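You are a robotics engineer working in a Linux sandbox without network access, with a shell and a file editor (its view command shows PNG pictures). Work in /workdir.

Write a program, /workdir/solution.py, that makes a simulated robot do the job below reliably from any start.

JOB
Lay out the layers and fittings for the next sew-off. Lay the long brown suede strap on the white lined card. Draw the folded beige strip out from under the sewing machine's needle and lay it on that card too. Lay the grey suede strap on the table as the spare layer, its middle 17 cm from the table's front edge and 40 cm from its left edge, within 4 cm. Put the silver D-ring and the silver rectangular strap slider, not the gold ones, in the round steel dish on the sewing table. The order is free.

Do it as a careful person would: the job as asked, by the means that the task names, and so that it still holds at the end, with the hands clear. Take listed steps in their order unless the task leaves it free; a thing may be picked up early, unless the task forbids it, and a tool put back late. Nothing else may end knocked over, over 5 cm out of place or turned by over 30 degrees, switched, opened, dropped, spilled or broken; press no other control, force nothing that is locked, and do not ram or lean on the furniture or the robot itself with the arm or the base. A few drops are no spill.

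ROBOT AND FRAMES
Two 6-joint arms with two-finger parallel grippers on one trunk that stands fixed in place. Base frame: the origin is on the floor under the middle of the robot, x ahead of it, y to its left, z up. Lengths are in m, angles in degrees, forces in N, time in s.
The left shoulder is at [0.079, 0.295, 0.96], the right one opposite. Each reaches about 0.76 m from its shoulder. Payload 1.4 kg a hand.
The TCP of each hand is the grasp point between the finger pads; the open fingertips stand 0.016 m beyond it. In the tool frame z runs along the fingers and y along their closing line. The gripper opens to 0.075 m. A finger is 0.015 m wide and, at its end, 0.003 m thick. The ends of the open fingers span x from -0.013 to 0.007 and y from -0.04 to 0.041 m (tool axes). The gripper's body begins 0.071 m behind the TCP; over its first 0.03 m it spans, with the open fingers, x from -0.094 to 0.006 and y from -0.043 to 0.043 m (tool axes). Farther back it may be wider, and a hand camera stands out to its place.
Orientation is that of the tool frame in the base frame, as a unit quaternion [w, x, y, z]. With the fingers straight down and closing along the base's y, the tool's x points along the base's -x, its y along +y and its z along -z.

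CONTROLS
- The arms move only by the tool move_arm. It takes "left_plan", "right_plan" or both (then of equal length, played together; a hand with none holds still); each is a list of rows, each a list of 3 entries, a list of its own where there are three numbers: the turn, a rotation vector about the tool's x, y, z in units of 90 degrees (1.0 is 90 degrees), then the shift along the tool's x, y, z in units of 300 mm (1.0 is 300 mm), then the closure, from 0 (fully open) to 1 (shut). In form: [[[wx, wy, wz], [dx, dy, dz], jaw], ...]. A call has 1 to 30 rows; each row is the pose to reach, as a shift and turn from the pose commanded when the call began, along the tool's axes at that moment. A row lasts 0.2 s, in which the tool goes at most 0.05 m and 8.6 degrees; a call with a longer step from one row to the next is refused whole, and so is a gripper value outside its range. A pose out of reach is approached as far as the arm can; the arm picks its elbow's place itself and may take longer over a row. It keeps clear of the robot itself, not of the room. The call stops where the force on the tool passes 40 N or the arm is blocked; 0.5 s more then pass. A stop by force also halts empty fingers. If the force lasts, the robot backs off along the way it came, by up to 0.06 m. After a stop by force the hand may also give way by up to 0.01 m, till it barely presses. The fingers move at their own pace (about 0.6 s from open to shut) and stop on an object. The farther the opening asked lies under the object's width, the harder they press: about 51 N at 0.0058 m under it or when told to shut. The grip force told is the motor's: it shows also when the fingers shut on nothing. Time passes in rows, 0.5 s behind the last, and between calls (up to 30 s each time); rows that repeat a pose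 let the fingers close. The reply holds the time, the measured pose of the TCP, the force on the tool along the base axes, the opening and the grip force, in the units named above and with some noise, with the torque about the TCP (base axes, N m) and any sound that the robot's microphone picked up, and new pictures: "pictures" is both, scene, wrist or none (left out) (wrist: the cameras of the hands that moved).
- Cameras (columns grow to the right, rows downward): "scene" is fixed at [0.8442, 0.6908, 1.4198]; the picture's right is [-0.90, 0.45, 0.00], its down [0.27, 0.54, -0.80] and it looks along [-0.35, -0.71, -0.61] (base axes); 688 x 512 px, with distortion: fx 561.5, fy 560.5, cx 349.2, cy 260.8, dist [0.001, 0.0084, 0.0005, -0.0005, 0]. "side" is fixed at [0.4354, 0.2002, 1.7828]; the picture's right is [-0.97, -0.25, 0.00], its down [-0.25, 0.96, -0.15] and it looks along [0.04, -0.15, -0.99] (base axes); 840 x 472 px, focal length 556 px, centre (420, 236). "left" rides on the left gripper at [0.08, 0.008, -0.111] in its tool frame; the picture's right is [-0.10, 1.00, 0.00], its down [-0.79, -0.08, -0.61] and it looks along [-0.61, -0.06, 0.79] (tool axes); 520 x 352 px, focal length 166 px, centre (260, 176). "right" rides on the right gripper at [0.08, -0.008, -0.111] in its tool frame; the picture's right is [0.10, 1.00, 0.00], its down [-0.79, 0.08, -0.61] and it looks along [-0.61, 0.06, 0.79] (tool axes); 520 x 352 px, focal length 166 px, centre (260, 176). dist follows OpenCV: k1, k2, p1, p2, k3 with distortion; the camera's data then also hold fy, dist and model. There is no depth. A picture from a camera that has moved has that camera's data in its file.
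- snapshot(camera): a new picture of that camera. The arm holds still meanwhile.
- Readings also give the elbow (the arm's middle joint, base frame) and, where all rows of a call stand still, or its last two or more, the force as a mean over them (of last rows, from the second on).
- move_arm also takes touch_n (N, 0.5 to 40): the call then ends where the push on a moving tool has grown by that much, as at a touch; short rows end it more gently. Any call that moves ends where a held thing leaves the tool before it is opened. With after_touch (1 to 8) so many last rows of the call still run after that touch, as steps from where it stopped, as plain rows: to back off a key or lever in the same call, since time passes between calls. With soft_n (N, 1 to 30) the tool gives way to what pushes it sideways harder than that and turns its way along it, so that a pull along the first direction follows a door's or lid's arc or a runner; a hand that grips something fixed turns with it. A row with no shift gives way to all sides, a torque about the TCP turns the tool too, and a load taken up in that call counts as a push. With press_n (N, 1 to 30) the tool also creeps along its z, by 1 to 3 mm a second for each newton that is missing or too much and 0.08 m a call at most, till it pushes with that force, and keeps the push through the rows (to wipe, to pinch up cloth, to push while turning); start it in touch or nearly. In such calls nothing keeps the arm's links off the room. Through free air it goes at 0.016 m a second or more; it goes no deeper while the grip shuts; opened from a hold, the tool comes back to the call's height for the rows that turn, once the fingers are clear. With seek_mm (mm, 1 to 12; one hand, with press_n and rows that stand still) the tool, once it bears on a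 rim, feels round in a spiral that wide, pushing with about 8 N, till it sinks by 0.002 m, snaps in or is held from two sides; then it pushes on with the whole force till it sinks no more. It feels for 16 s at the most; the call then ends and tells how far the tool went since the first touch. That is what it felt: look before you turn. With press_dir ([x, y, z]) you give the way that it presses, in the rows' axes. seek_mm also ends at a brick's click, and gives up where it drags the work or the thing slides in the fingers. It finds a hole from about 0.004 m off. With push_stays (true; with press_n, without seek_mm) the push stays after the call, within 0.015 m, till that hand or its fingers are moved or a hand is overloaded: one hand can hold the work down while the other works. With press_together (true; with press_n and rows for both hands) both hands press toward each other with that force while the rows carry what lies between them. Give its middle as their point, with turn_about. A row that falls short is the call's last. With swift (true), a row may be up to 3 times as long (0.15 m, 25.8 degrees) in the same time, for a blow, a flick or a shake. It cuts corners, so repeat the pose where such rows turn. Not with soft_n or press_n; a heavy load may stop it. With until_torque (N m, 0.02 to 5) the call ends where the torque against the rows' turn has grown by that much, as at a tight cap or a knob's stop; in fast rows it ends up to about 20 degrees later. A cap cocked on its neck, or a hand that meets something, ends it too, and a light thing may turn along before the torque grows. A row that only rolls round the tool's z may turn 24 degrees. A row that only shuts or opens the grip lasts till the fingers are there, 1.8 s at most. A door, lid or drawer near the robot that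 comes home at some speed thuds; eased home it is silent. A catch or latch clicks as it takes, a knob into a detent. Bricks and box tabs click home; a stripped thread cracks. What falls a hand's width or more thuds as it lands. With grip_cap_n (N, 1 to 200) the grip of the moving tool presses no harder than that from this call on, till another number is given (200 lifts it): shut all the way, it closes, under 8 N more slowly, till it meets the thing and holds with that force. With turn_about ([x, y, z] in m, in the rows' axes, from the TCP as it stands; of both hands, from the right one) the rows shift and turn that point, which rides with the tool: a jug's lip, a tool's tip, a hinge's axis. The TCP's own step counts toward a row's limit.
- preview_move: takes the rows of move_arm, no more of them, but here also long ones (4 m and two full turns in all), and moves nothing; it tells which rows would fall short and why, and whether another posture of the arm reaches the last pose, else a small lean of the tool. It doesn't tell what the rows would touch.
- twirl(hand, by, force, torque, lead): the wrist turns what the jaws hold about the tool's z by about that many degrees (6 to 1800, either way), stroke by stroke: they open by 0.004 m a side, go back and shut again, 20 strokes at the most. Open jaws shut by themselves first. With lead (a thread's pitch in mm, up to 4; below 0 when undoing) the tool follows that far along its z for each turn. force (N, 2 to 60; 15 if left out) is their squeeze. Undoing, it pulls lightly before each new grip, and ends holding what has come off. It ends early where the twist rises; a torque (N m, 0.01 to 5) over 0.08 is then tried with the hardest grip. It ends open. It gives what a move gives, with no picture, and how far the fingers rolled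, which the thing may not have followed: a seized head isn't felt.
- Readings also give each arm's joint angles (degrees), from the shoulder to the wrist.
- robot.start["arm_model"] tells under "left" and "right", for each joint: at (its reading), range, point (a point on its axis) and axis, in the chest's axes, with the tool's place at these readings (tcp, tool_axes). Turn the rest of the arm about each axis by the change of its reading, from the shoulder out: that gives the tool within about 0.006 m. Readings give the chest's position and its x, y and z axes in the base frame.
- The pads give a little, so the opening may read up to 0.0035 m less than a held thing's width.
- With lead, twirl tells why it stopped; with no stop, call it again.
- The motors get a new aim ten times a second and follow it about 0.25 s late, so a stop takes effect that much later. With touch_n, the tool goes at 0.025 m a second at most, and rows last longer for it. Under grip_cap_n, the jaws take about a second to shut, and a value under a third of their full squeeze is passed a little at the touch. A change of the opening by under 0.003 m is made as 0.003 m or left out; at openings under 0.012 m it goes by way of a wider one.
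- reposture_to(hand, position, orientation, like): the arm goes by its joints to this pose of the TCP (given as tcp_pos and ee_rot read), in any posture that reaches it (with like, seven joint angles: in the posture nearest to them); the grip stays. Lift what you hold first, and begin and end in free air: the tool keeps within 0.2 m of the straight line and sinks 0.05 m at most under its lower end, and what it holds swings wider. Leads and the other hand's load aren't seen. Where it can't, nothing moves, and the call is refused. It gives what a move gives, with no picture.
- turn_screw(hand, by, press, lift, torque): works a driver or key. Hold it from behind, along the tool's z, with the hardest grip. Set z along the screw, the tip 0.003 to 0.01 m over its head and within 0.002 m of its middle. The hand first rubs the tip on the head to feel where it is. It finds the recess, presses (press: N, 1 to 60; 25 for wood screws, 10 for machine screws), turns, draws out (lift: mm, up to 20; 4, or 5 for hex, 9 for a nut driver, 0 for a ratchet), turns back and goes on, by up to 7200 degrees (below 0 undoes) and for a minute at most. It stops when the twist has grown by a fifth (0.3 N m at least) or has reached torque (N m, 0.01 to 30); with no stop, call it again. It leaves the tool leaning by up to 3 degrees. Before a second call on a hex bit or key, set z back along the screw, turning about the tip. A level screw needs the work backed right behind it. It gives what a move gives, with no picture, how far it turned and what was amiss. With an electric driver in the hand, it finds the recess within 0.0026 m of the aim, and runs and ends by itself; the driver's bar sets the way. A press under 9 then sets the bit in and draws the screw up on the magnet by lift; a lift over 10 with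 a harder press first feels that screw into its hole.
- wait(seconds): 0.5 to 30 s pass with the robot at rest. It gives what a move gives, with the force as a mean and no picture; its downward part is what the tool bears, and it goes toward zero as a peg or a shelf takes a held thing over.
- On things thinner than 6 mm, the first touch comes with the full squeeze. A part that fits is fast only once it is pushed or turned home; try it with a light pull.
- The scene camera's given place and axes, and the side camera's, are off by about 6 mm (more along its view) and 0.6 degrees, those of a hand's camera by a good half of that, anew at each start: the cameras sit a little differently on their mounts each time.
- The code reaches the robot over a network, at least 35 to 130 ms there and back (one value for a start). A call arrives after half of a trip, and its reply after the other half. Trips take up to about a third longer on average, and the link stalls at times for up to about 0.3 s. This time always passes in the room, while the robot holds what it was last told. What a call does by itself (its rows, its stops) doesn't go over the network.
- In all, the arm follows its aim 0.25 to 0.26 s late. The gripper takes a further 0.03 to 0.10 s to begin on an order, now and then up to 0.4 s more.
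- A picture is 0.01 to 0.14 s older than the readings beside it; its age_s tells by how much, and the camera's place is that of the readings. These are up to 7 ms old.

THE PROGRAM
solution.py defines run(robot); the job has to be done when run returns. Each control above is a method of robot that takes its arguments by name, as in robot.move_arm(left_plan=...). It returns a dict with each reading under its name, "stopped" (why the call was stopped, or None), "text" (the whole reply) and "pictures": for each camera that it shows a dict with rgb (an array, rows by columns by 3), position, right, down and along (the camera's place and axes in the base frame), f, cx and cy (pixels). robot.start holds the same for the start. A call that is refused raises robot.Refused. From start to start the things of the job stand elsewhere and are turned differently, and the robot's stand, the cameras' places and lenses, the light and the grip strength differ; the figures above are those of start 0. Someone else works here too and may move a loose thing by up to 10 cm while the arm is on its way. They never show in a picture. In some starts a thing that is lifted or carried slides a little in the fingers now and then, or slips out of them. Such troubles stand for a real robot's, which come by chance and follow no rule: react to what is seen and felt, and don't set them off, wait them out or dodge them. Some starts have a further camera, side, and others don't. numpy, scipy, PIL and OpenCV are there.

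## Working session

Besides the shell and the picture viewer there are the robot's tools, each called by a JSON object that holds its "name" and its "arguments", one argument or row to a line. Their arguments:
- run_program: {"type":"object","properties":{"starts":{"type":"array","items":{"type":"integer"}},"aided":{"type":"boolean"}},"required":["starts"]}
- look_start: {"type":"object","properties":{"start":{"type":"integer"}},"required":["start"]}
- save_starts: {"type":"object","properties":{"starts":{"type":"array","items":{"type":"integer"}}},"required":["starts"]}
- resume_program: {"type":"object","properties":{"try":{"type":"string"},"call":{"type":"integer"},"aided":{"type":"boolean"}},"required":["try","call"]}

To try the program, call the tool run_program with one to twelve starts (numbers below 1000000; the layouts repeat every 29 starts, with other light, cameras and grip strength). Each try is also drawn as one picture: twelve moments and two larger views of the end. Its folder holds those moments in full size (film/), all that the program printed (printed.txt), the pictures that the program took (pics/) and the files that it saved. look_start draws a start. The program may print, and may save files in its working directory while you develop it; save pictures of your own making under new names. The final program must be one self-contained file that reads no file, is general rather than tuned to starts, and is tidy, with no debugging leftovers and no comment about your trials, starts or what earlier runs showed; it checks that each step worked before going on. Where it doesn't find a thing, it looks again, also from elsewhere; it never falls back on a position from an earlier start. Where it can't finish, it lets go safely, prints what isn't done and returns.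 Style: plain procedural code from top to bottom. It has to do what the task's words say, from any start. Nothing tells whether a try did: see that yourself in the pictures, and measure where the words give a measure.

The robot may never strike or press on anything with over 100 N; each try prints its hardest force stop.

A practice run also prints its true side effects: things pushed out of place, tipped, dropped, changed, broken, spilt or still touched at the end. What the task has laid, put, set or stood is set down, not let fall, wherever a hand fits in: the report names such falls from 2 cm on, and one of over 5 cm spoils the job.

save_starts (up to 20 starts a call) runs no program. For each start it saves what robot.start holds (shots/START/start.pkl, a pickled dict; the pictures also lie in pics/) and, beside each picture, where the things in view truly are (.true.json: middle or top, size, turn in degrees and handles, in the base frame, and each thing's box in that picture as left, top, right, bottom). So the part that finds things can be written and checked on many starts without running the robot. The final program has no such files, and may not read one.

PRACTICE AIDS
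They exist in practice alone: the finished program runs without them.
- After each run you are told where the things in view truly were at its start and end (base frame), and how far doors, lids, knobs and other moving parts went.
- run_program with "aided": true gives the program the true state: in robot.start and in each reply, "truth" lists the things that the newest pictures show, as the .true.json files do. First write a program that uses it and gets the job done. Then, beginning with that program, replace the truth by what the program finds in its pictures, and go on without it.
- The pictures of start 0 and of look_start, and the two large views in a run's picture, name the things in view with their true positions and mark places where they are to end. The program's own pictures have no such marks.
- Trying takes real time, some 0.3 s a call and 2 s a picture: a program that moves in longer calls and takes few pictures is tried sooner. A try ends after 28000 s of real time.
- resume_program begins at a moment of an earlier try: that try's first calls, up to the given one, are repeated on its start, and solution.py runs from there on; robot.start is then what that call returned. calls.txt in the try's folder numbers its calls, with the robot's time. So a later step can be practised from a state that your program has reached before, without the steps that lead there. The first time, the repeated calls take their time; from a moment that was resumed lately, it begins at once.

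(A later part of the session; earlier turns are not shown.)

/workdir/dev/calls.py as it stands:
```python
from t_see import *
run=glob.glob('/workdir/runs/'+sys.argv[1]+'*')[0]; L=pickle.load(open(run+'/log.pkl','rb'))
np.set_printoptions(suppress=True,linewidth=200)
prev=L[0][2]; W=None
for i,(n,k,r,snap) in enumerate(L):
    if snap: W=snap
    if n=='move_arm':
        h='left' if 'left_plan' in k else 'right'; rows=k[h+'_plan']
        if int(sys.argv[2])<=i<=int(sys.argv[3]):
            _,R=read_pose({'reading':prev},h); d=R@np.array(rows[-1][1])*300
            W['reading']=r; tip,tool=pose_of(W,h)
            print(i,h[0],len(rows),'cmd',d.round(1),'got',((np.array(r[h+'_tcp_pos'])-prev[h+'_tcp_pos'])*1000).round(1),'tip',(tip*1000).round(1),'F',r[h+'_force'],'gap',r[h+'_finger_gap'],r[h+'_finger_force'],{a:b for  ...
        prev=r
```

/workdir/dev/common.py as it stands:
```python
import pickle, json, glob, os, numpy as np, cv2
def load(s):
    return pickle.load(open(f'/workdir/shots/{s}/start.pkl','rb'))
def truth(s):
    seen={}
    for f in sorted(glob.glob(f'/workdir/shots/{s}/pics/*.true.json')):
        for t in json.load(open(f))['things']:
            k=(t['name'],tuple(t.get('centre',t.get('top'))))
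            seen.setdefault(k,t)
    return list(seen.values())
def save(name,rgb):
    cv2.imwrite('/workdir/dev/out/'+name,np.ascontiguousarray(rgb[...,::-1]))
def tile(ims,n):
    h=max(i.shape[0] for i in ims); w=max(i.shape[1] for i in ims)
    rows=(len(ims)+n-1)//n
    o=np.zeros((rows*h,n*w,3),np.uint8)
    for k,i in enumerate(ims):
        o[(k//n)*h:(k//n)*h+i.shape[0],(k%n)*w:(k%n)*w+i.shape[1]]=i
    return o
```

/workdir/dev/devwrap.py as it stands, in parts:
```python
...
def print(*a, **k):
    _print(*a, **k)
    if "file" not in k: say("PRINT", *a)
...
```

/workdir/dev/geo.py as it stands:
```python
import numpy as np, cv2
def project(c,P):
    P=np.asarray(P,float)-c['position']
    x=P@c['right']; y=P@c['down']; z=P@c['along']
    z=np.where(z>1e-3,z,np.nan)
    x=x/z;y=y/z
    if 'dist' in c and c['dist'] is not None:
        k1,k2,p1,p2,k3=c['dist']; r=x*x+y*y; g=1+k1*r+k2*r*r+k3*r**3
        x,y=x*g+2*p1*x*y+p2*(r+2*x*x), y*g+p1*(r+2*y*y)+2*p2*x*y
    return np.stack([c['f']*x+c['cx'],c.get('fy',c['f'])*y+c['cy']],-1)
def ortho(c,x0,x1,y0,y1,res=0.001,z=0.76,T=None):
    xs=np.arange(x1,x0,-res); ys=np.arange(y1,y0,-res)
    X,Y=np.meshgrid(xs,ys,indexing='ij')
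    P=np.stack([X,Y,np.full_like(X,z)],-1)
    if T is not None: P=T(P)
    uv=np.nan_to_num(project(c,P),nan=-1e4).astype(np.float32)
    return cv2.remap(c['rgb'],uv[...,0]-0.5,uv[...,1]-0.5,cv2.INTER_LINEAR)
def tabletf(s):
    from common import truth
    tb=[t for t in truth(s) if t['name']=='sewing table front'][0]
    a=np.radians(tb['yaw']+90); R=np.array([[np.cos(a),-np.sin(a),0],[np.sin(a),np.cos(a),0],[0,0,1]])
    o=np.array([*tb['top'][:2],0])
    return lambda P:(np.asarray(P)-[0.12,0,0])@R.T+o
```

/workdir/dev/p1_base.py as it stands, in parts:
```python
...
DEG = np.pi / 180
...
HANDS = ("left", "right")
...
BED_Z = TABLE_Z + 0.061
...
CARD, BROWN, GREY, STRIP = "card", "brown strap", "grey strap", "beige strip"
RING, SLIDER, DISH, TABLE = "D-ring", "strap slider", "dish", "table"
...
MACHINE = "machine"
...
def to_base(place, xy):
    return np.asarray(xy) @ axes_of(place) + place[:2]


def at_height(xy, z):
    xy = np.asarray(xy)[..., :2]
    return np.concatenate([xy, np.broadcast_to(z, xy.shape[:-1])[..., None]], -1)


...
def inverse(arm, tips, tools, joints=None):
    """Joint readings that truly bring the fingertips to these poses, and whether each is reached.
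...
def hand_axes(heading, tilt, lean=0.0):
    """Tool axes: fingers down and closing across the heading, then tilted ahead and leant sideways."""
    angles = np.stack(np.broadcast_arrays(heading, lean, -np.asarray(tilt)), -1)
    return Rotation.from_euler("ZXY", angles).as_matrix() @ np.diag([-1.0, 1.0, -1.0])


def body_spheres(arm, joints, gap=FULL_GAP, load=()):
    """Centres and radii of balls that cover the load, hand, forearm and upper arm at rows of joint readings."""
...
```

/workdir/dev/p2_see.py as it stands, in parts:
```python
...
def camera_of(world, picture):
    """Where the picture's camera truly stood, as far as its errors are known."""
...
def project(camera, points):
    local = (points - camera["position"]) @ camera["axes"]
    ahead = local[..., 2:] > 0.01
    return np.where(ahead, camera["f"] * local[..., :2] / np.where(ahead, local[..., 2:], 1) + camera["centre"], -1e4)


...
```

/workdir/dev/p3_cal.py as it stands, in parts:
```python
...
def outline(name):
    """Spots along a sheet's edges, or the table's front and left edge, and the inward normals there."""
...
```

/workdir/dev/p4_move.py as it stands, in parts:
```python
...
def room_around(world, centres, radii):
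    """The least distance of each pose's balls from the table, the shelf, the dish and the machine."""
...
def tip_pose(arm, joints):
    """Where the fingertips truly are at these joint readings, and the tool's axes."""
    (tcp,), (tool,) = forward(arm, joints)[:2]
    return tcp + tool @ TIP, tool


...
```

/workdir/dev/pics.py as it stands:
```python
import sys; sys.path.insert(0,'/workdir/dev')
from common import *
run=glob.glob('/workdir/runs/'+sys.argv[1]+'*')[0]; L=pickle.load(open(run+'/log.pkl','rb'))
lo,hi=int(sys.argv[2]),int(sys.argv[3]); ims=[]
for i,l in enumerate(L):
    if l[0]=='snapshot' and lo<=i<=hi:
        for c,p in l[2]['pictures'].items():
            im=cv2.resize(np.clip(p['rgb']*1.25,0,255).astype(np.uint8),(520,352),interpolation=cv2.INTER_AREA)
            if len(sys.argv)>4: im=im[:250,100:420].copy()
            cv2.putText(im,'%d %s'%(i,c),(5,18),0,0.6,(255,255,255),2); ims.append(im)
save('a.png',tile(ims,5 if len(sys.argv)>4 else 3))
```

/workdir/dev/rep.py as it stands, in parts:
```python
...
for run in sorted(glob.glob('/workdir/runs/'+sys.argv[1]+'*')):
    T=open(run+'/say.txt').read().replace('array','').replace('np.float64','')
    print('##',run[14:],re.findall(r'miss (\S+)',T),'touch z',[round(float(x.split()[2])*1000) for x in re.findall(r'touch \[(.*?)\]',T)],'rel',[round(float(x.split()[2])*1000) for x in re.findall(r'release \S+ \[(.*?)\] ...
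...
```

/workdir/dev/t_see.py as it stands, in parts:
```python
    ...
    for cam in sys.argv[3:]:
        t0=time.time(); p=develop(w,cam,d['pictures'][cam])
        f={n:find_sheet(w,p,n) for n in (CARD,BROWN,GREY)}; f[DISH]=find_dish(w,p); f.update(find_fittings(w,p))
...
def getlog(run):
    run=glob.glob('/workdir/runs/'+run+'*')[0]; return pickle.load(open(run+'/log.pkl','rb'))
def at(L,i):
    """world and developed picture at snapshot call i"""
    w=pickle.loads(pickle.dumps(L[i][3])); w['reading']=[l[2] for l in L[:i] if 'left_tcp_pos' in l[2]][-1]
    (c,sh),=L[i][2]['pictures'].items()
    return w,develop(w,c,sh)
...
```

View /workdir/dev/out/a.png

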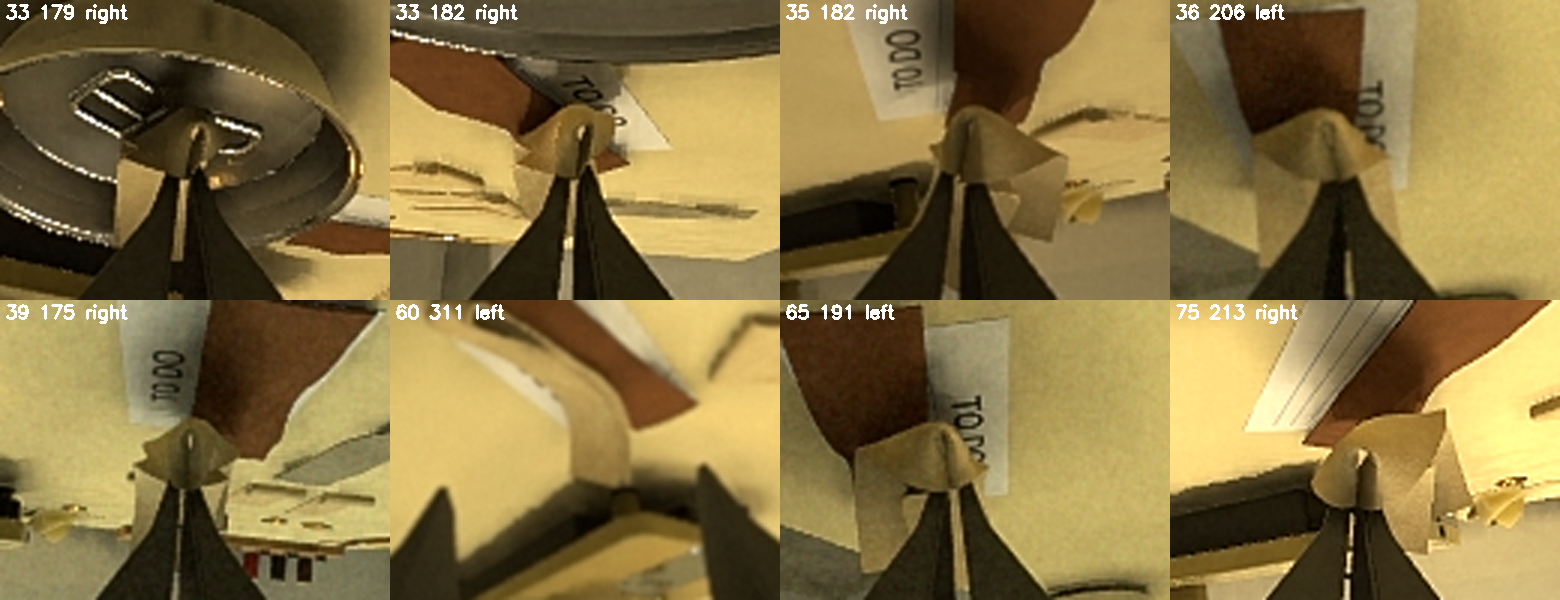

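```bash
cd /workdir; sed 's/array//g; s/np.float64//g' runs/011_start60/say.txt | cut -c1-130 | sed -n '16,120p' | grep -v "dish"
```

```text
76 ===== strap slider
76 pinch strap slider right cost 0.2 tilt 25 offset -0.000 None
79   find right strap slider (([0.484, 0.085, 2.1  ]), 0.68)
79 pinch strap slider right cost 0.2 tilt 25 offset -0.000 None
87 touch [-0.0011 -0.0004  0.0059] 2
88 gap 0.0 46.1 [0.0018 0.005  0.0062]
88 PRINT Mishap: the fingers missed the strap slider.
93   find right strap slider (([0.545, 0.107, 1.786]), 0.67)
93 ===== strap slider
93 pinch strap slider right cost 0.8 tilt 40 offset -0.000 None
96   find right strap slider (([0.546, 0.105, 1.786]), 0.71)
96 pinch strap slider right cost 0.7 tilt 40 offset -0.000 None
104 touch [0.0001 0.0008 0.0076] 2
105 gap 0.0348 60.3 [0.0026 0.0047 0.0077]
107 lay cost 0.1 tilt 40 heading 315
121 touch [ 0.0025 -0.0014  0.0051] 2
122 release 0.0348 [ 0.0024 -0.0024  0.0065]
128 ===== brown strap
128 pinch brown strap left cost 0.5 tilt 35 offset 0.000 None
132   find left brown strap (([0.553, 0.203, 0.084]), 0.91)
132 pinch brown strap left cost 0.5 tilt 35 offset 0.000 None
139 touch [-0.0003  0.0004  0.0076] 2
140 gap 0.0027 59.8 [ 0.0052 -0.001   0.0079]
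142   find side card (([0.621, 0.029, 0.284]), 0.93)
142 lay cost 0.0 tilt 35 heading 16
145   find left card (([0.621, 0.029, 0.284]), 0.33)
153 touch [ 0.003  -0.002   0.0065] 2
154 release 0.0027 [ 0.0024 -0.0002  0.0144]
160   find left brown strap (([0.622, 0.04 , 0.267]), 0.83)
160   find left card (([0.621, 0.029, 0.284]), 0.62)
160 ===== grey strap
160 pinch grey strap left cost 0.0 tilt 5 offset -0.000 None
163   find left grey strap (([ 0.527,  0.397, -0.073]), 0.9)
163 pinch grey strap left cost 0.0 tilt 5 offset 0.000 None
170 touch [-0.0005 -0.      0.0049] 2
171 gap 0.0066 12.0 [ 0.0039 -0.0011  0.0065]
172 lay cost 0.0 tilt 5 heading 0
183 touch [ 0.0013 -0.      0.0055] 2
185 release 0.0066 [ 0.0014 -0.0001  0.0125]
191   find left grey strap (([0.546, 0.21 , 0.005]), 0.9)
191 ===== beige strip
197 strip end (([ 0.7429, -0.0522,  0.0054]), (0.6546884607325637), ([ 0.367, -0.665]))
197 pinch beige strip right cost 2.9 tilt 68 offset -0.045 0.1799619152778554
214 touch [0.0019 0.001  0.0044] 2
215 gap 0.0012 59.7 [ 0.009  -0.0002  0.0154]
219   find side card (([0.621, 0.029, 0.284]), 0.6)
219 lay cost 1.2 tilt 45 heading 16
222   find right card (([0.621, 0.029, 0.284]), 0.45)
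233 touch [ 0.003   0.0023 -0.0007] 1
234 release 0.0012 [0.0049 0.003  0.0036]
240   find right beige strip (([0.659, 0.043, 0.163]), 0.79)
240   find right card (([0.621, 0.029, 0.284]), 0.55)
240 ===== final
243   find right beige strip (([0.698, 0.048, 0.11 ]), 0.8)
243   find right brown strap (([0.634, 0.05 , 0.267]), 0.7)
243   find right card (([0.679, 0.047, 0.346]), 0.52)
247   find left grey strap (([0.546, 0.208, 0.005]), 0.88)
251 ===== brown strap
251 pinch brown strap left cost 2.6 tilt 40 offset -0.040 None
255   find left brown strap (([0.635, 0.052, 0.267]), 0.69)
255 pinch brown strap left cost 2.7 tilt 40 offset -0.040 None
267 touch [ 0.0032 -0.0013  0.0082] 4
268 gap 0.0051 59.8 [ 0.0055 -0.0026  0.0101]
270   find side card (([0.623, 0.075, 2.885]), 0.73)
270 lay cost 0.1 tilt 40 heading 345
274   find left card (([0.629, 0.089, 2.781]), 0.71)
274 lay cost 0.0 tilt 40 heading 339
278   find left card (([0.629, 0.089, 2.781]), 0.57)
296 touch [ 0.004  -0.0013  0.0073] 2
297 release 0.0048 [ 0.0105 -0.0019  0.0179]
303   find left brown strap (([0.681, 0.06 , 2.807]), 0.25)
306   find left brown strap (([0.683, 0.056, 2.754]), 0.25)
309   find left brown strap (([ 0.665,  0.068, -0.073]), 0.25)
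312   find left brown strap (([0.641, 0.078, 2.859]), 0.6)
312   find left card (([0.663, 0.067, 2.807]), 0.44)
312 ===== final
315   find left beige strip (([0.643, 0.066, 2.885]), 0.87)
315   find left brown strap (([0.667, 0.066, 2.833]), 0.25)
318   find left brown strap (([0.643, 0.074, 2.859]), 0.29)
321   find left brown strap (([0.643, 0.078, 2.911]), 0.25)
324   find left brown strap (([0.639, 0.076, 2.938]), 0.7)
324   find left card (([0.663, 0.067, 2.807]), 0.53)
327   find left grey strap (([0.548, 0.212, 0.005]), 0.88)
332 PRINT All is laid out.
332 cpu 69 real 1307
```

```bash
cd /workdir; python3 dev/pics.py 011_start60 140 330 crop
```

```text
(no output)
```

View /workdir/dev/out/a.png

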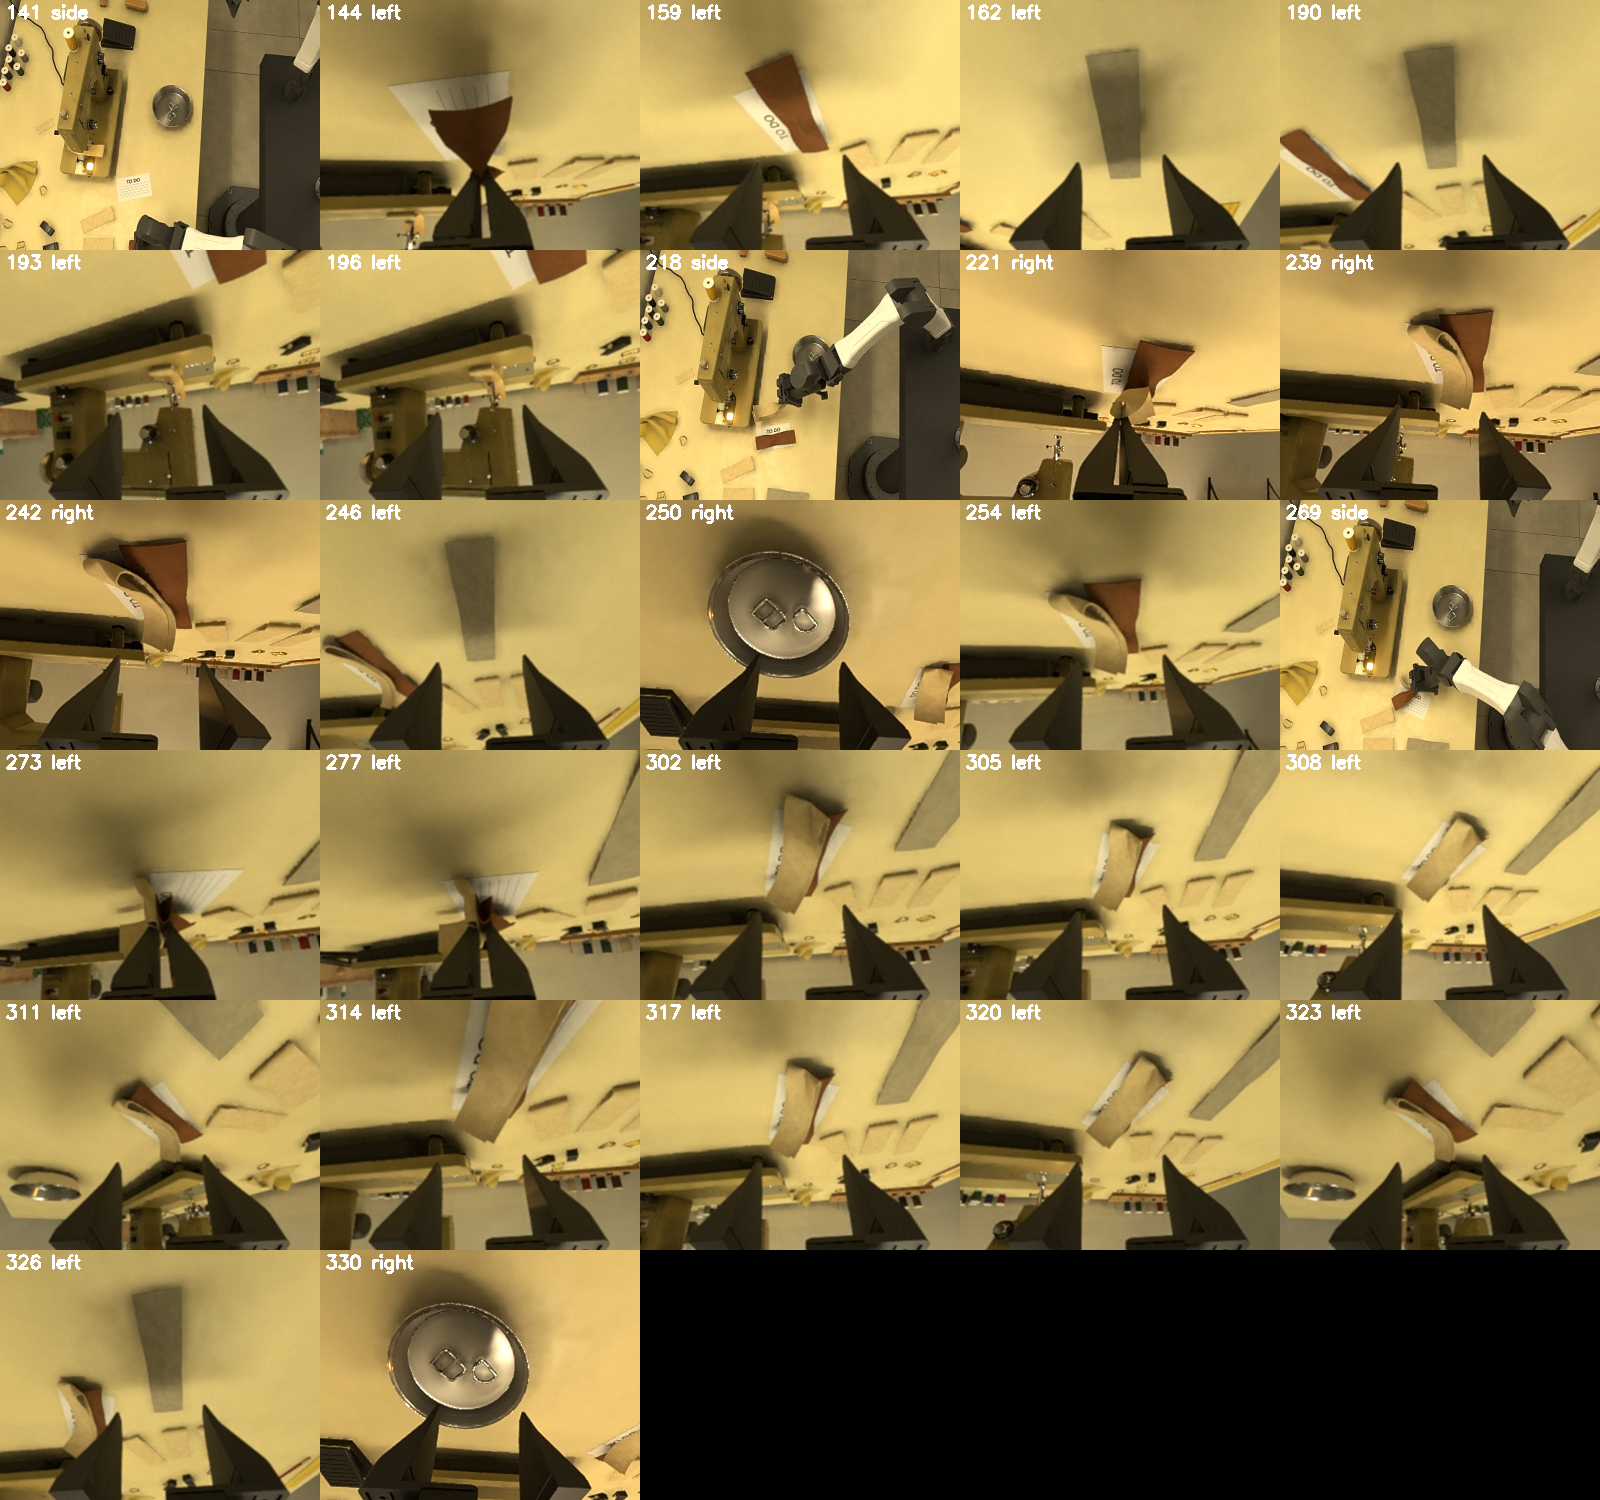

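```bash
cd /workdir; sed 's/array//g; s/np.float64//g' runs/011_start64/say.txt | cut -c1-110 | sed -n '28,135p' | grep -v "dish"
```

```text
117 ===== brown strap
117 pinch brown strap left cost 0.4 tilt 10 offset 0.020 None
121   find left brown strap (([0.499, 0.209, 0.073]), 0.86)
121 pinch brown strap left cost 0.4 tilt 10 offset 0.020 None
129 touch [0.0008 0.0001 0.0039] 2
130 gap 0.0028 52.6 [ 0.0048 -0.0001  0.0043]
132   find side card (([0.518, 0.114, 2.64 ]), 0.05)
133   find scene card (([0.518, 0.114, 2.64 ]), 0.96)
133 lay cost 0.3 tilt 14 heading 331
136   find left card (([0.518, 0.114, 2.64 ]), 0.51)
145 touch [0.0001 0.0001 0.0049] 2
148 release 0.0028 [-0.0007  0.0001  0.0136]
154   find left brown strap (([0.524, 0.126, 2.612]), 0.85)
154   find left card (([0.518, 0.114, 2.64 ]), 0.65)
154 ===== grey strap
154 pinch grey strap left cost 0.0 tilt 5 offset 0.000 None
157   find left grey strap (([ 0.483,  0.401, -0.084]), 0.9)
157 pinch grey strap left cost 0.0 tilt 5 offset 0.000 None
165 touch [0.0027 0.     0.0036] 2
166 gap 0.0042 8.4 [ 0.0036 -0.      0.0036]
167 lay cost 0.0 tilt 5 heading 0
177 touch [0.0011 0.0004 0.0038] 2
180 release 0.004 [0.001  0.0001 0.0107]
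186   find left grey strap (([ 0.497,  0.217, -0.032]), 0.77)
186 ===== beige strip
192 strip end (([ 0.6974, -0.054 , -0.0058]), (0.5676853444721699), ([ 0.372, -0.67 ]))
192 pinch beige strip right cost 2.2 tilt 62 offset -0.045 -0.09309810963993065
203 touch [ 0.0011  0.0024 -0.0074] 1
204 gap 0.0028 9.1 [0.0081 0.0046 0.0044]
208   find side card (([0.518, 0.114, 2.64 ]), 0.6)
208 lay cost 1.8 tilt 45 heading 331
211   find right card (([0.506, 0.13 , 2.769]), 0.29)
212   find side card (([0.456, 0.136, 0.937]), 0.24)
213   find scene card (([0.518, 0.114, 2.64 ]), 0.0)
221 touch [ 0.0017  0.0012 -0.0022] 0
222 release 0.0028 [0.0026 0.0025 0.0054]
228   find right beige strip (([0.496, 0.114, 2.769]), 0.83)
228   find right card (([0.518, 0.114, 2.64 ]), 0.57)
228 ===== final
231   find right beige strip (([0.49 , 0.118, 2.795]), 0.8)
231   find right brown strap (([0.513, 0.156, 2.717]), 0.84)
231   find right card (([0.518, 0.114, 2.64 ]), 0.56)
235   find left grey strap (([ 0.495,  0.217, -0.084]), 0.82)
239 ===== brown strap
239 pinch brown strap left cost 5.1 tilt 14 offset 0.040 None
244   find left brown strap (([0.525, 0.148, 2.691]), 0.91)
247   find left brown strap (([0.527, 0.152, 2.691]), 0.86)
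247   find left card (([0.518, 0.114, 2.64 ]), 0.25)
250   find left card (([0.518, 0.114, 2.64 ]), 0.56)
250 ===== brown strap
250 pinch brown strap left cost 4.3 tilt 14 offset 0.040 None
253   find left brown strap (([0.423, 0.18 , 2.717]), 0.23)
256   find left brown strap (([0.592, 0.136, 2.743]), 0.77)
256 pinch brown strap left cost 0.9 tilt 25 offset 0.020 None
259   find left brown strap (([0.445, 0.184, 2.612]), 0.02)
262   find left brown strap (([0.527, 0.148, 2.665]), 0.88)
262 pinch brown strap left cost 4.3 tilt 14 offset 0.040 None
267   find left brown strap (([0.531, 0.15 , 2.691]), 0.86)
267 pinch brown strap left cost 3.8 tilt 20 offset 0.040 None
276 touch [0.0029 0.0003 0.0075] 2
277 gap 0.0016 52.9 [0.0013 0.0055 0.0067]
279   find side card (([0.518, 0.114, 2.64 ]), 0.01)
280   find scene card (([0.618, 0.066, 2.612]), 0.67)
280 lay cost 1.9 tilt 45 heading 329
283   find left card (([0.636, 0.053, 2.612]), 0.31)
283 lay cost 4.0 tilt 45 heading 314
288   find left card (([0.636, 0.053, 2.612]), 0.3)
307 touch [0.0022 0.0003 0.007 ] 2
309 release 0.0016 [0.001  0.0036 0.0213]
315   find left brown strap (([0.676, 0.05 , 2.822]), 0.85)
315   find left card (([0.628, 0.065, 2.56 ]), 0.1)
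318   find left card (([0.628, 0.065, 2.56 ]), 0.11)
321   find left card (([0.622, 0.071, 2.534]), 0.03)
324   find left card (([0.628, 0.065, 2.56 ]), 0.25)
327   find left card (([ 0.435, -0.192,  2.612]), 0.2)
330   find left card (([0.622, 0.072, 2.56 ]), 0.11)
334   find right card (([ 0.407, -0.192,  0.596]), 0.23)
338   find left card (([0.636, 0.053, 2.612]), nan)
342   find right card (([ 0.403, -0.186,  2.691]), 0.68)
342 ===== brown strap
342 pinch brown strap left cost 2.4 tilt 40 offset -0.040 None
347   find left brown strap (([0.678, 0.046, 2.848]), 0.9)
347 pinch brown strap left cost 2.4 tilt 40 offset -0.040 None
356 touch [ 0.0059 -0.0027  0.0092] 4
357 gap 0.0064 11.8 [ 0.004  -0.0046  0.0095]
359   find side card (([ 0.407, -0.198,  0.649]), 0.21)
360   find scene card (([ 0.403, -0.186,  2.691]), 0.69)
360 lay cost inf tilt -25 heading 154
369 touch [ 0.0006 -0.0016  0.0075] 2
371 release 0.0061 [ 0.0013 -0.0023  0.0144]
377   find left brown strap (([0.42 , 0.012, 0.125]), 0.84)
377   find left card (([ 0.409, -0.208,  0.675]), 0.59)
377 ===== brown strap
377 pinch brown strap right cost 0.0 tilt 5 offset 0.000 None
381   find right brown strap (([0.41 , 0.016, 0.125]), 0.64)
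381 pinch brown strap right cost 0.0 tilt 5 offset 0.000 None
390 touch [-0.0001  0.0005 -0.0046] 1
391 gap 0.0027 53.3 [ 0.001   0.0012 -0.0046]
393   find side card (([ 0.409, -0.208,  0.675]), 0.03)
394   find scene card (([ 0.403, -0.186,  2.795]), 0.69)
394 lay cost 0.0 tilt 5 heading 340
397   find right card (([ 0.401, -0.188,  1.251]), 0.44)
```

```bash
cd /workdir; python3 dev/pics.py 011_start64 128 330 crop
```

```text
(no output)
```

View /workdir/dev/out/a.png

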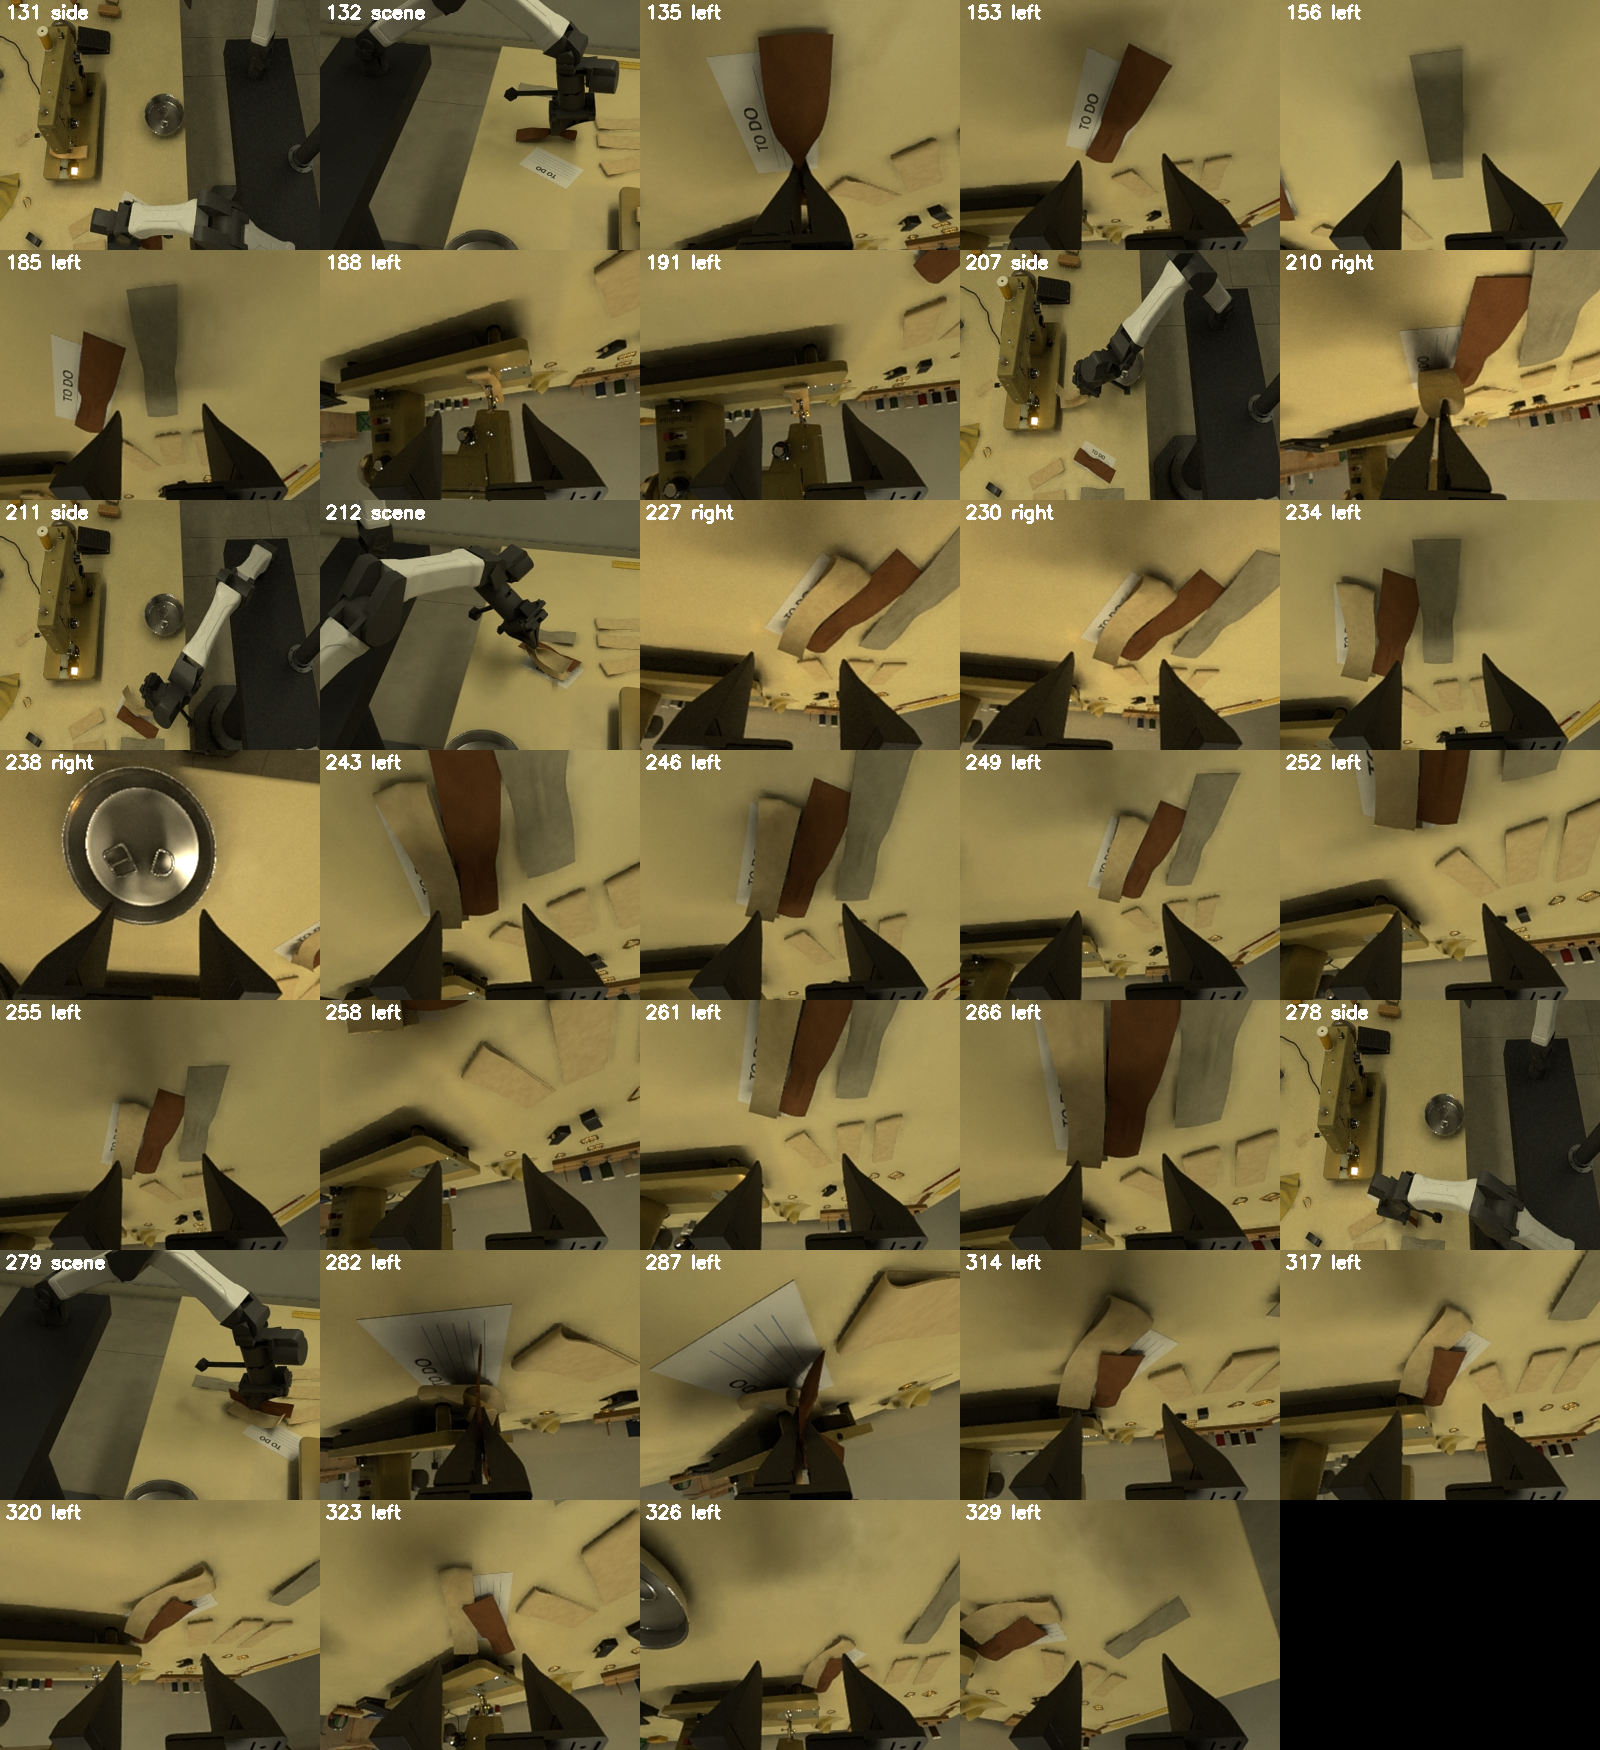

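```bash
cd /workdir/dev; cat > tv.py <<'EOF'
# tv.py RUN x y reach i...   top views round a spot
from t_see import *
run=sys.argv[1]; L=getlog(run); c=np.array([float(sys.argv[2]),float(sys.argv[3])]); r=float(sys.argv[4]); ims=[]
for i in map(int,sys.argv[5:]):
    while L[i][0]!='snapshot': i+=1
    w,p=at(L,i); cam=camera_of(w,p); step=2*r/390
    g=np.stack(np.meshgrid(np.arange(r,-r,-step),np.arange(r,-r,-step)),-1)[...,::-1]+c
    px=project(cam,at_height(g,0.762)).astype(np.float32)
    im=cv2.remap(np.clip(L[i][2]['pictures'][p['name']]['rgb']*1.35,0,255).astype(np.uint8),px,None,cv2.INTER_LINEAR)
    for n,col in ((CARD,(0,0,255)),(BROWN,(255,0,255)),(STRIP,(0,255,0))):
        if n in w:
            for q in to_base(w[n],outline(n)[0]): cv2.circle(im,(int((c[1]+r-q[1])/step),int((c[0]+r-q[0])/step)),1,col,-1)
    cv2.putText(im,'%d %s'%(i,p['name']),(5,18),0,0.6,(255,255,255),2); ims.append(im[:390,:390])
save('a.png',tile(ims,4))
EOF
python3 tv.py 011_start64 0.54 0.11 0.17 153 185 207 210 211 212 227 234 261 266 279 282; python3 calls.py 011_start64 203 212
```

```text
203 r 2 cmd [0. 0. 0.] got [ 5.9  1.9 11.3] tip [718.5 -49.5 830.4] F [-0.8, 0.0, 3.2] gap 0.0028 9.1 {} 
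204 r 11 cmd [-37.    0.6  37.1] got [-40.8  -4.3   4.3] tip [676.9 -54.6 835.5] F [9.2, 4.9, -2.4] gap 0.0028 8.8 {} 
205 r 8 cmd [-39.7   1.1   1. ] got [-41.3   1.2   0.3] tip [635.  -55.1 837.3] F [4.8, 2.2, -1.3] gap 0.0028 8.5 {} 
206 r 15 cmd [-73.7   2.    9.7] got [-72.4   0.9  11.1] tip [562.1 -55.7 849.9] F [-0.6, -2.3, -1.8] gap 0.0028 8.4 {} 
208 r 15 cmd [-87.9 183.2 -48.8] got [-89.2 185.4 -36.5] tip [472.7 123.5 813.4] F [-6.3, -13.5, 0.1] gap 0.0028 8.0 {} 
```

View /workdir/dev/out/a.png

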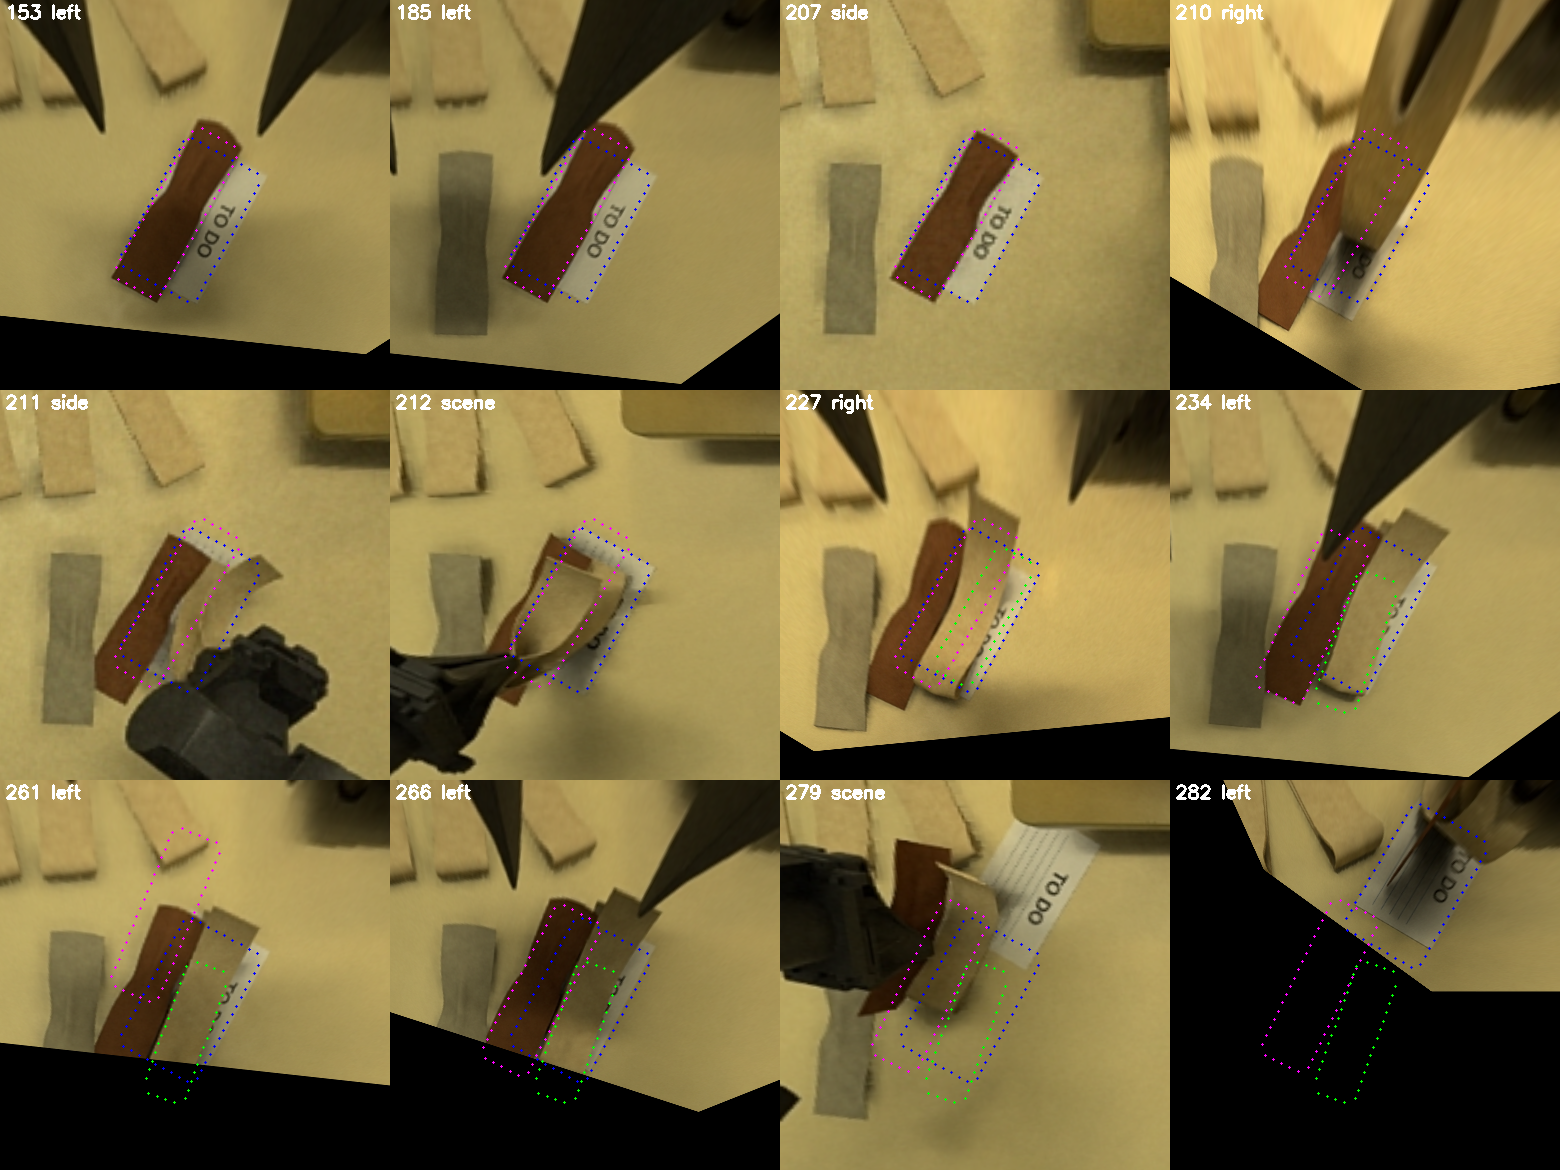

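```bash
cd /workdir/dev; cat > t_reach.py <<'EOF'
from t_see import *
for run in sys.argv[1:]:
    L=getlog(run); i=[k for k,l in enumerate(L) if l[3] and 'strip end' in l[3]][-1]
    w,p=at(L,i); print(run,w['strip end'],w[TABLE])
    for hand in HANDS:
        arm=w['arms'][hand]; print(hand,arm['shift'].round(3),np.degrees(arm['joint error']).round(1), np.degrees(arm['range']).round().tolist())
        for sk in ((-30,-20,-10) if hand=='left' else (10,20,30)):
          for tilt in (62,70,78):
            tips=at_height(to_base(w['strip end'],[[0.013,0]]),BED_Z+0.005); tools=hand_axes(w[MACHINE][2]+sk*DEG,tilt*DEG)[None]
            j,ok=inverse(arm,tips,tools); c,r=body_spheres(arm,j,0.062)
            rooms=[room_around(w,c[:,[k]],r[[k]])[0] for k in range(len(r))]
            print('  ',sk,tilt,ok[0],np.degrees(j[0]).round(),'miss',np.linalg.norm(tip_pose(arm,j[0])[0]-tips[0]).round(3),'room',np.min(rooms).round(3),np.argmin(rooms))
EOF
python3 t_reach.py 011_start62 011_start71
```

```text
011_start62 [0.73775954 0.0033098  0.00206317] [0.36839657 0.66354914 0.00206317]
left [-0.013 -0.003  0.003] [-0.   0.5 -1.  -0.7  1.   2.9] [[-148.0, 173.0], [-88.0, 118.0], [2.0, 175.0], [-88.0, 88.0], [2.0, 178.0], [-118.0, 118.0]]
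   -30 62 False [21. 88. 20.  4. 82. -6.] miss 0.003 room 0.001 21
   -30 70 False [21. 88. 20.  2. 81. -6.] miss 0.0 room -0.002 21
   -30 78 True [ 21.  82.  39. -18.  80.  -5.] miss 0.0 room -0.021 10
   -20 62 False [23. 88. 20.  4. 92. -2.] miss 0.003 room 0.002 10
   -20 70 False [23. 88. 20.  3. 92. -2.] miss 0.0 room -0.001 10
   -20 78 True [ 23.  81.  41. -19.  92.  -2.] miss 0.0 room -0.021 10
   -10 62 False [ 25.  88.  20.   3. 100.   3.] miss 0.003 room -0.001 10
   -10 70 False [ 26.  89.  20.   1. 103.   2.] miss 0.001 room -0.006 10
   -10 78 True [ 26.  84.  35. -15. 105.   1.] miss 0.0 room -0.021 10
right [-0.002 -0.005 -0.   ] [ 0.3  0.7 -1.3  2.2  0.6  2.4] [[-148.0, 173.0], [-88.0, 118.0], [2.0, 175.0], [-88.0, 88.0], [2.0, 178.0], [-118.0, 118.0]]
   10 62 False [ 26.  87.  20.   3. 102.   4.] miss 0.002 room 0.003 21
   10 70 False [ 27.  88.  20.   0. 105.   3.] miss 0.0 room -0.002 21
   10 78 True [ 28.  82.  39. -20. 107.   1.] miss 0.0 room -0.021 21
   20 62 False [24. 87. 20.  4. 93. -0.] miss 0.002 room -0.007 21
   20 70 True [25. 84. 28. -3. 94. -1.] miss 0.0 room -0.004 21
   20 78 True [ 25.  79.  45. -24.  94.  -1.] miss 0.0 room -0.021 10
   30 62 False [22. 87. 20.  4. 84. -5.] miss 0.002 room -0.023 21
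   30 70 True [22. 85. 26. -2. 82. -5.] miss 0.0 room -0.021 21
   30 78 True [ 22.  79.  44. -23.  82.  -4.] miss 0.0 room -0.021 10
011_start71 [0.74190818 0.00659143 0.00426327] [0.37308923 0.66702507 0.00426327]
left [-0.014  0.002 -0.   ] [ 0.   0.5 -1.8 -1.   0.4  0.1] [[-148.0, 173.0], [-88.0, 118.0], [2.0, 175.0], [-88.0, 88.0], [2.0, 178.0], [-118.0, 118.0]]
   -30 62 False [21. 89. 20.  2. 83. -3.] miss 0.004 room -0.004 21
   -30 70 False [21. 89. 20.  0. 82. -3.] miss 0.001 room -0.008 21
   -30 78 True [ 21.  85.  34. -14.  81.  -2.] miss 0.0 room -0.021 21
   -20 62 False [23. 88. 20.  2. 92.  1.] miss 0.003 room -0.003 10
   -20 70 False [23. 89. 20.  1. 93.  1.] miss 0.001 room -0.007 10
   -20 78 True [ 23.  84.  36. -15.  93.   1.] miss 0.0 room -0.021 10
   -10 62 False [ 25.  89.  20.   2. 100.   6.] miss 0.004 room -0.006 10
   -10 70 False [ 25.  90.  20.  -1. 103.   5.] miss 0.002 room -0.011 10
   -10 78 True [ 26.  88.  28. -11. 106.   3.] miss 0.0 room -0.021 10
right [-0.003 -0.005  0.005] [ 0.7  1.3 -1.4  0.1  0.8  2.5] [[-148.0, 173.0], [-88.0, 118.0], [2.0, 175.0], [-88.0, 88.0], [2.0, 178.0], [-118.0, 118.0]]
   10 62 False [ 26.  88.  20.   1. 101.   4.] miss 0.003 room -0.003 21
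   10 70 False [ 27.  89.  20.  -1. 104.   3.] miss 0.001 room -0.008 21
   10 78 True [ 27.  86.  31. -14. 106.   1.] miss 0.0 room -0.021 21
   20 62 False [24. 87. 20.  2. 93. -1.] miss 0.003 room -0.001 16
   20 70 False [24. 88. 20.  1. 94. -1.] miss 0.001 room -0.003 21
   20 78 True [ 24.  82.  39. -19.  94.  -1.] miss 0.0 room -0.021 10
   30 62 False [22. 88. 20.  2. 84. -5.] miss 0.003 room -0.007 16
   30 70 False [22. 88. 20.  0. 82. -5.] miss 0.001 room -0.009 16
   30 78 True [ 22.  82.  38. -18.  81.  -4.] miss 0.0 room -0.021 10
```

```bash
cd /workdir/dev; cat x2.py | head -50; sed -n 183,192p ../runs/011_start75/calls.txt | cut -c1-150; cat calls.py
```

```text
def run(robot):
    import pickle
    L = pickle.load(open("/workdir/runs/009_start46/log.pkl", "rb"))
    world = L[59][3]; world["robot"] = robot; world["reading"] = robot.start; DEV["world"] = world
    for k in range(4):
        robot.snapshot(camera="right")
        world["reading"] = robot.wait(seconds=0.5)
    spot = np.array([0.52, -0.02, 0.85])
    for t in list(range(-10, 61, 10)) + list(range(50, -11, -10)):
        travel(world, "right", spot, hand_axes(0.5, t * DEG))
        robot.snapshot(camera="right")
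        world["reading"] = robot.wait(seconds=1.5)
        robot.snapshot(camera="right")
183 282.3 s move_arm
184 283.8 s wait
185 283.9 s snapshot
186 284.8 s move_arm
187 286.3 s wait
188 286.4 s snapshot
189 291.8 s move_arm
190 296.7 s move_arm
191 297.8 s move_arm
192 300.6 s move_arm
from t_see import *
run=glob.glob('/workdir/runs/'+sys.argv[1]+'*')[0]; L=pickle.load(open(run+'/log.pkl','rb'))
np.set_printoptions(suppress=True,linewidth=200)
prev=L[0][2]; W=None
for i,(n,k,r,snap) in enumerate(L):
    if snap: W=snap
    if n=='move_arm':
        h='left' if 'left_plan' in k else 'right'; rows=k[h+'_plan']
        if int(sys.argv[2])<=i<=int(sys.argv[3]):
            _,R=read_pose({'reading':prev},h); d=R@np.array(rows[-1][1])*300
            W['reading']=r; tip,tool=pose_of(W,h)
            print(i,h[0],len(rows),'cmd',d.round(1),'got',((np.array(r[h+'_tcp_pos'])-prev[h+'_tcp_pos'])*1000).round(1),'tip',(tip*1000).round(1),'F',r[h+'_force'],'gap',r[h+'_finger_gap'],r[h+'_finger_force'],{a:b for a,b in k.items() if 'plan' not in a},(r['stopped'] or '')[:70])
        prev=r
```

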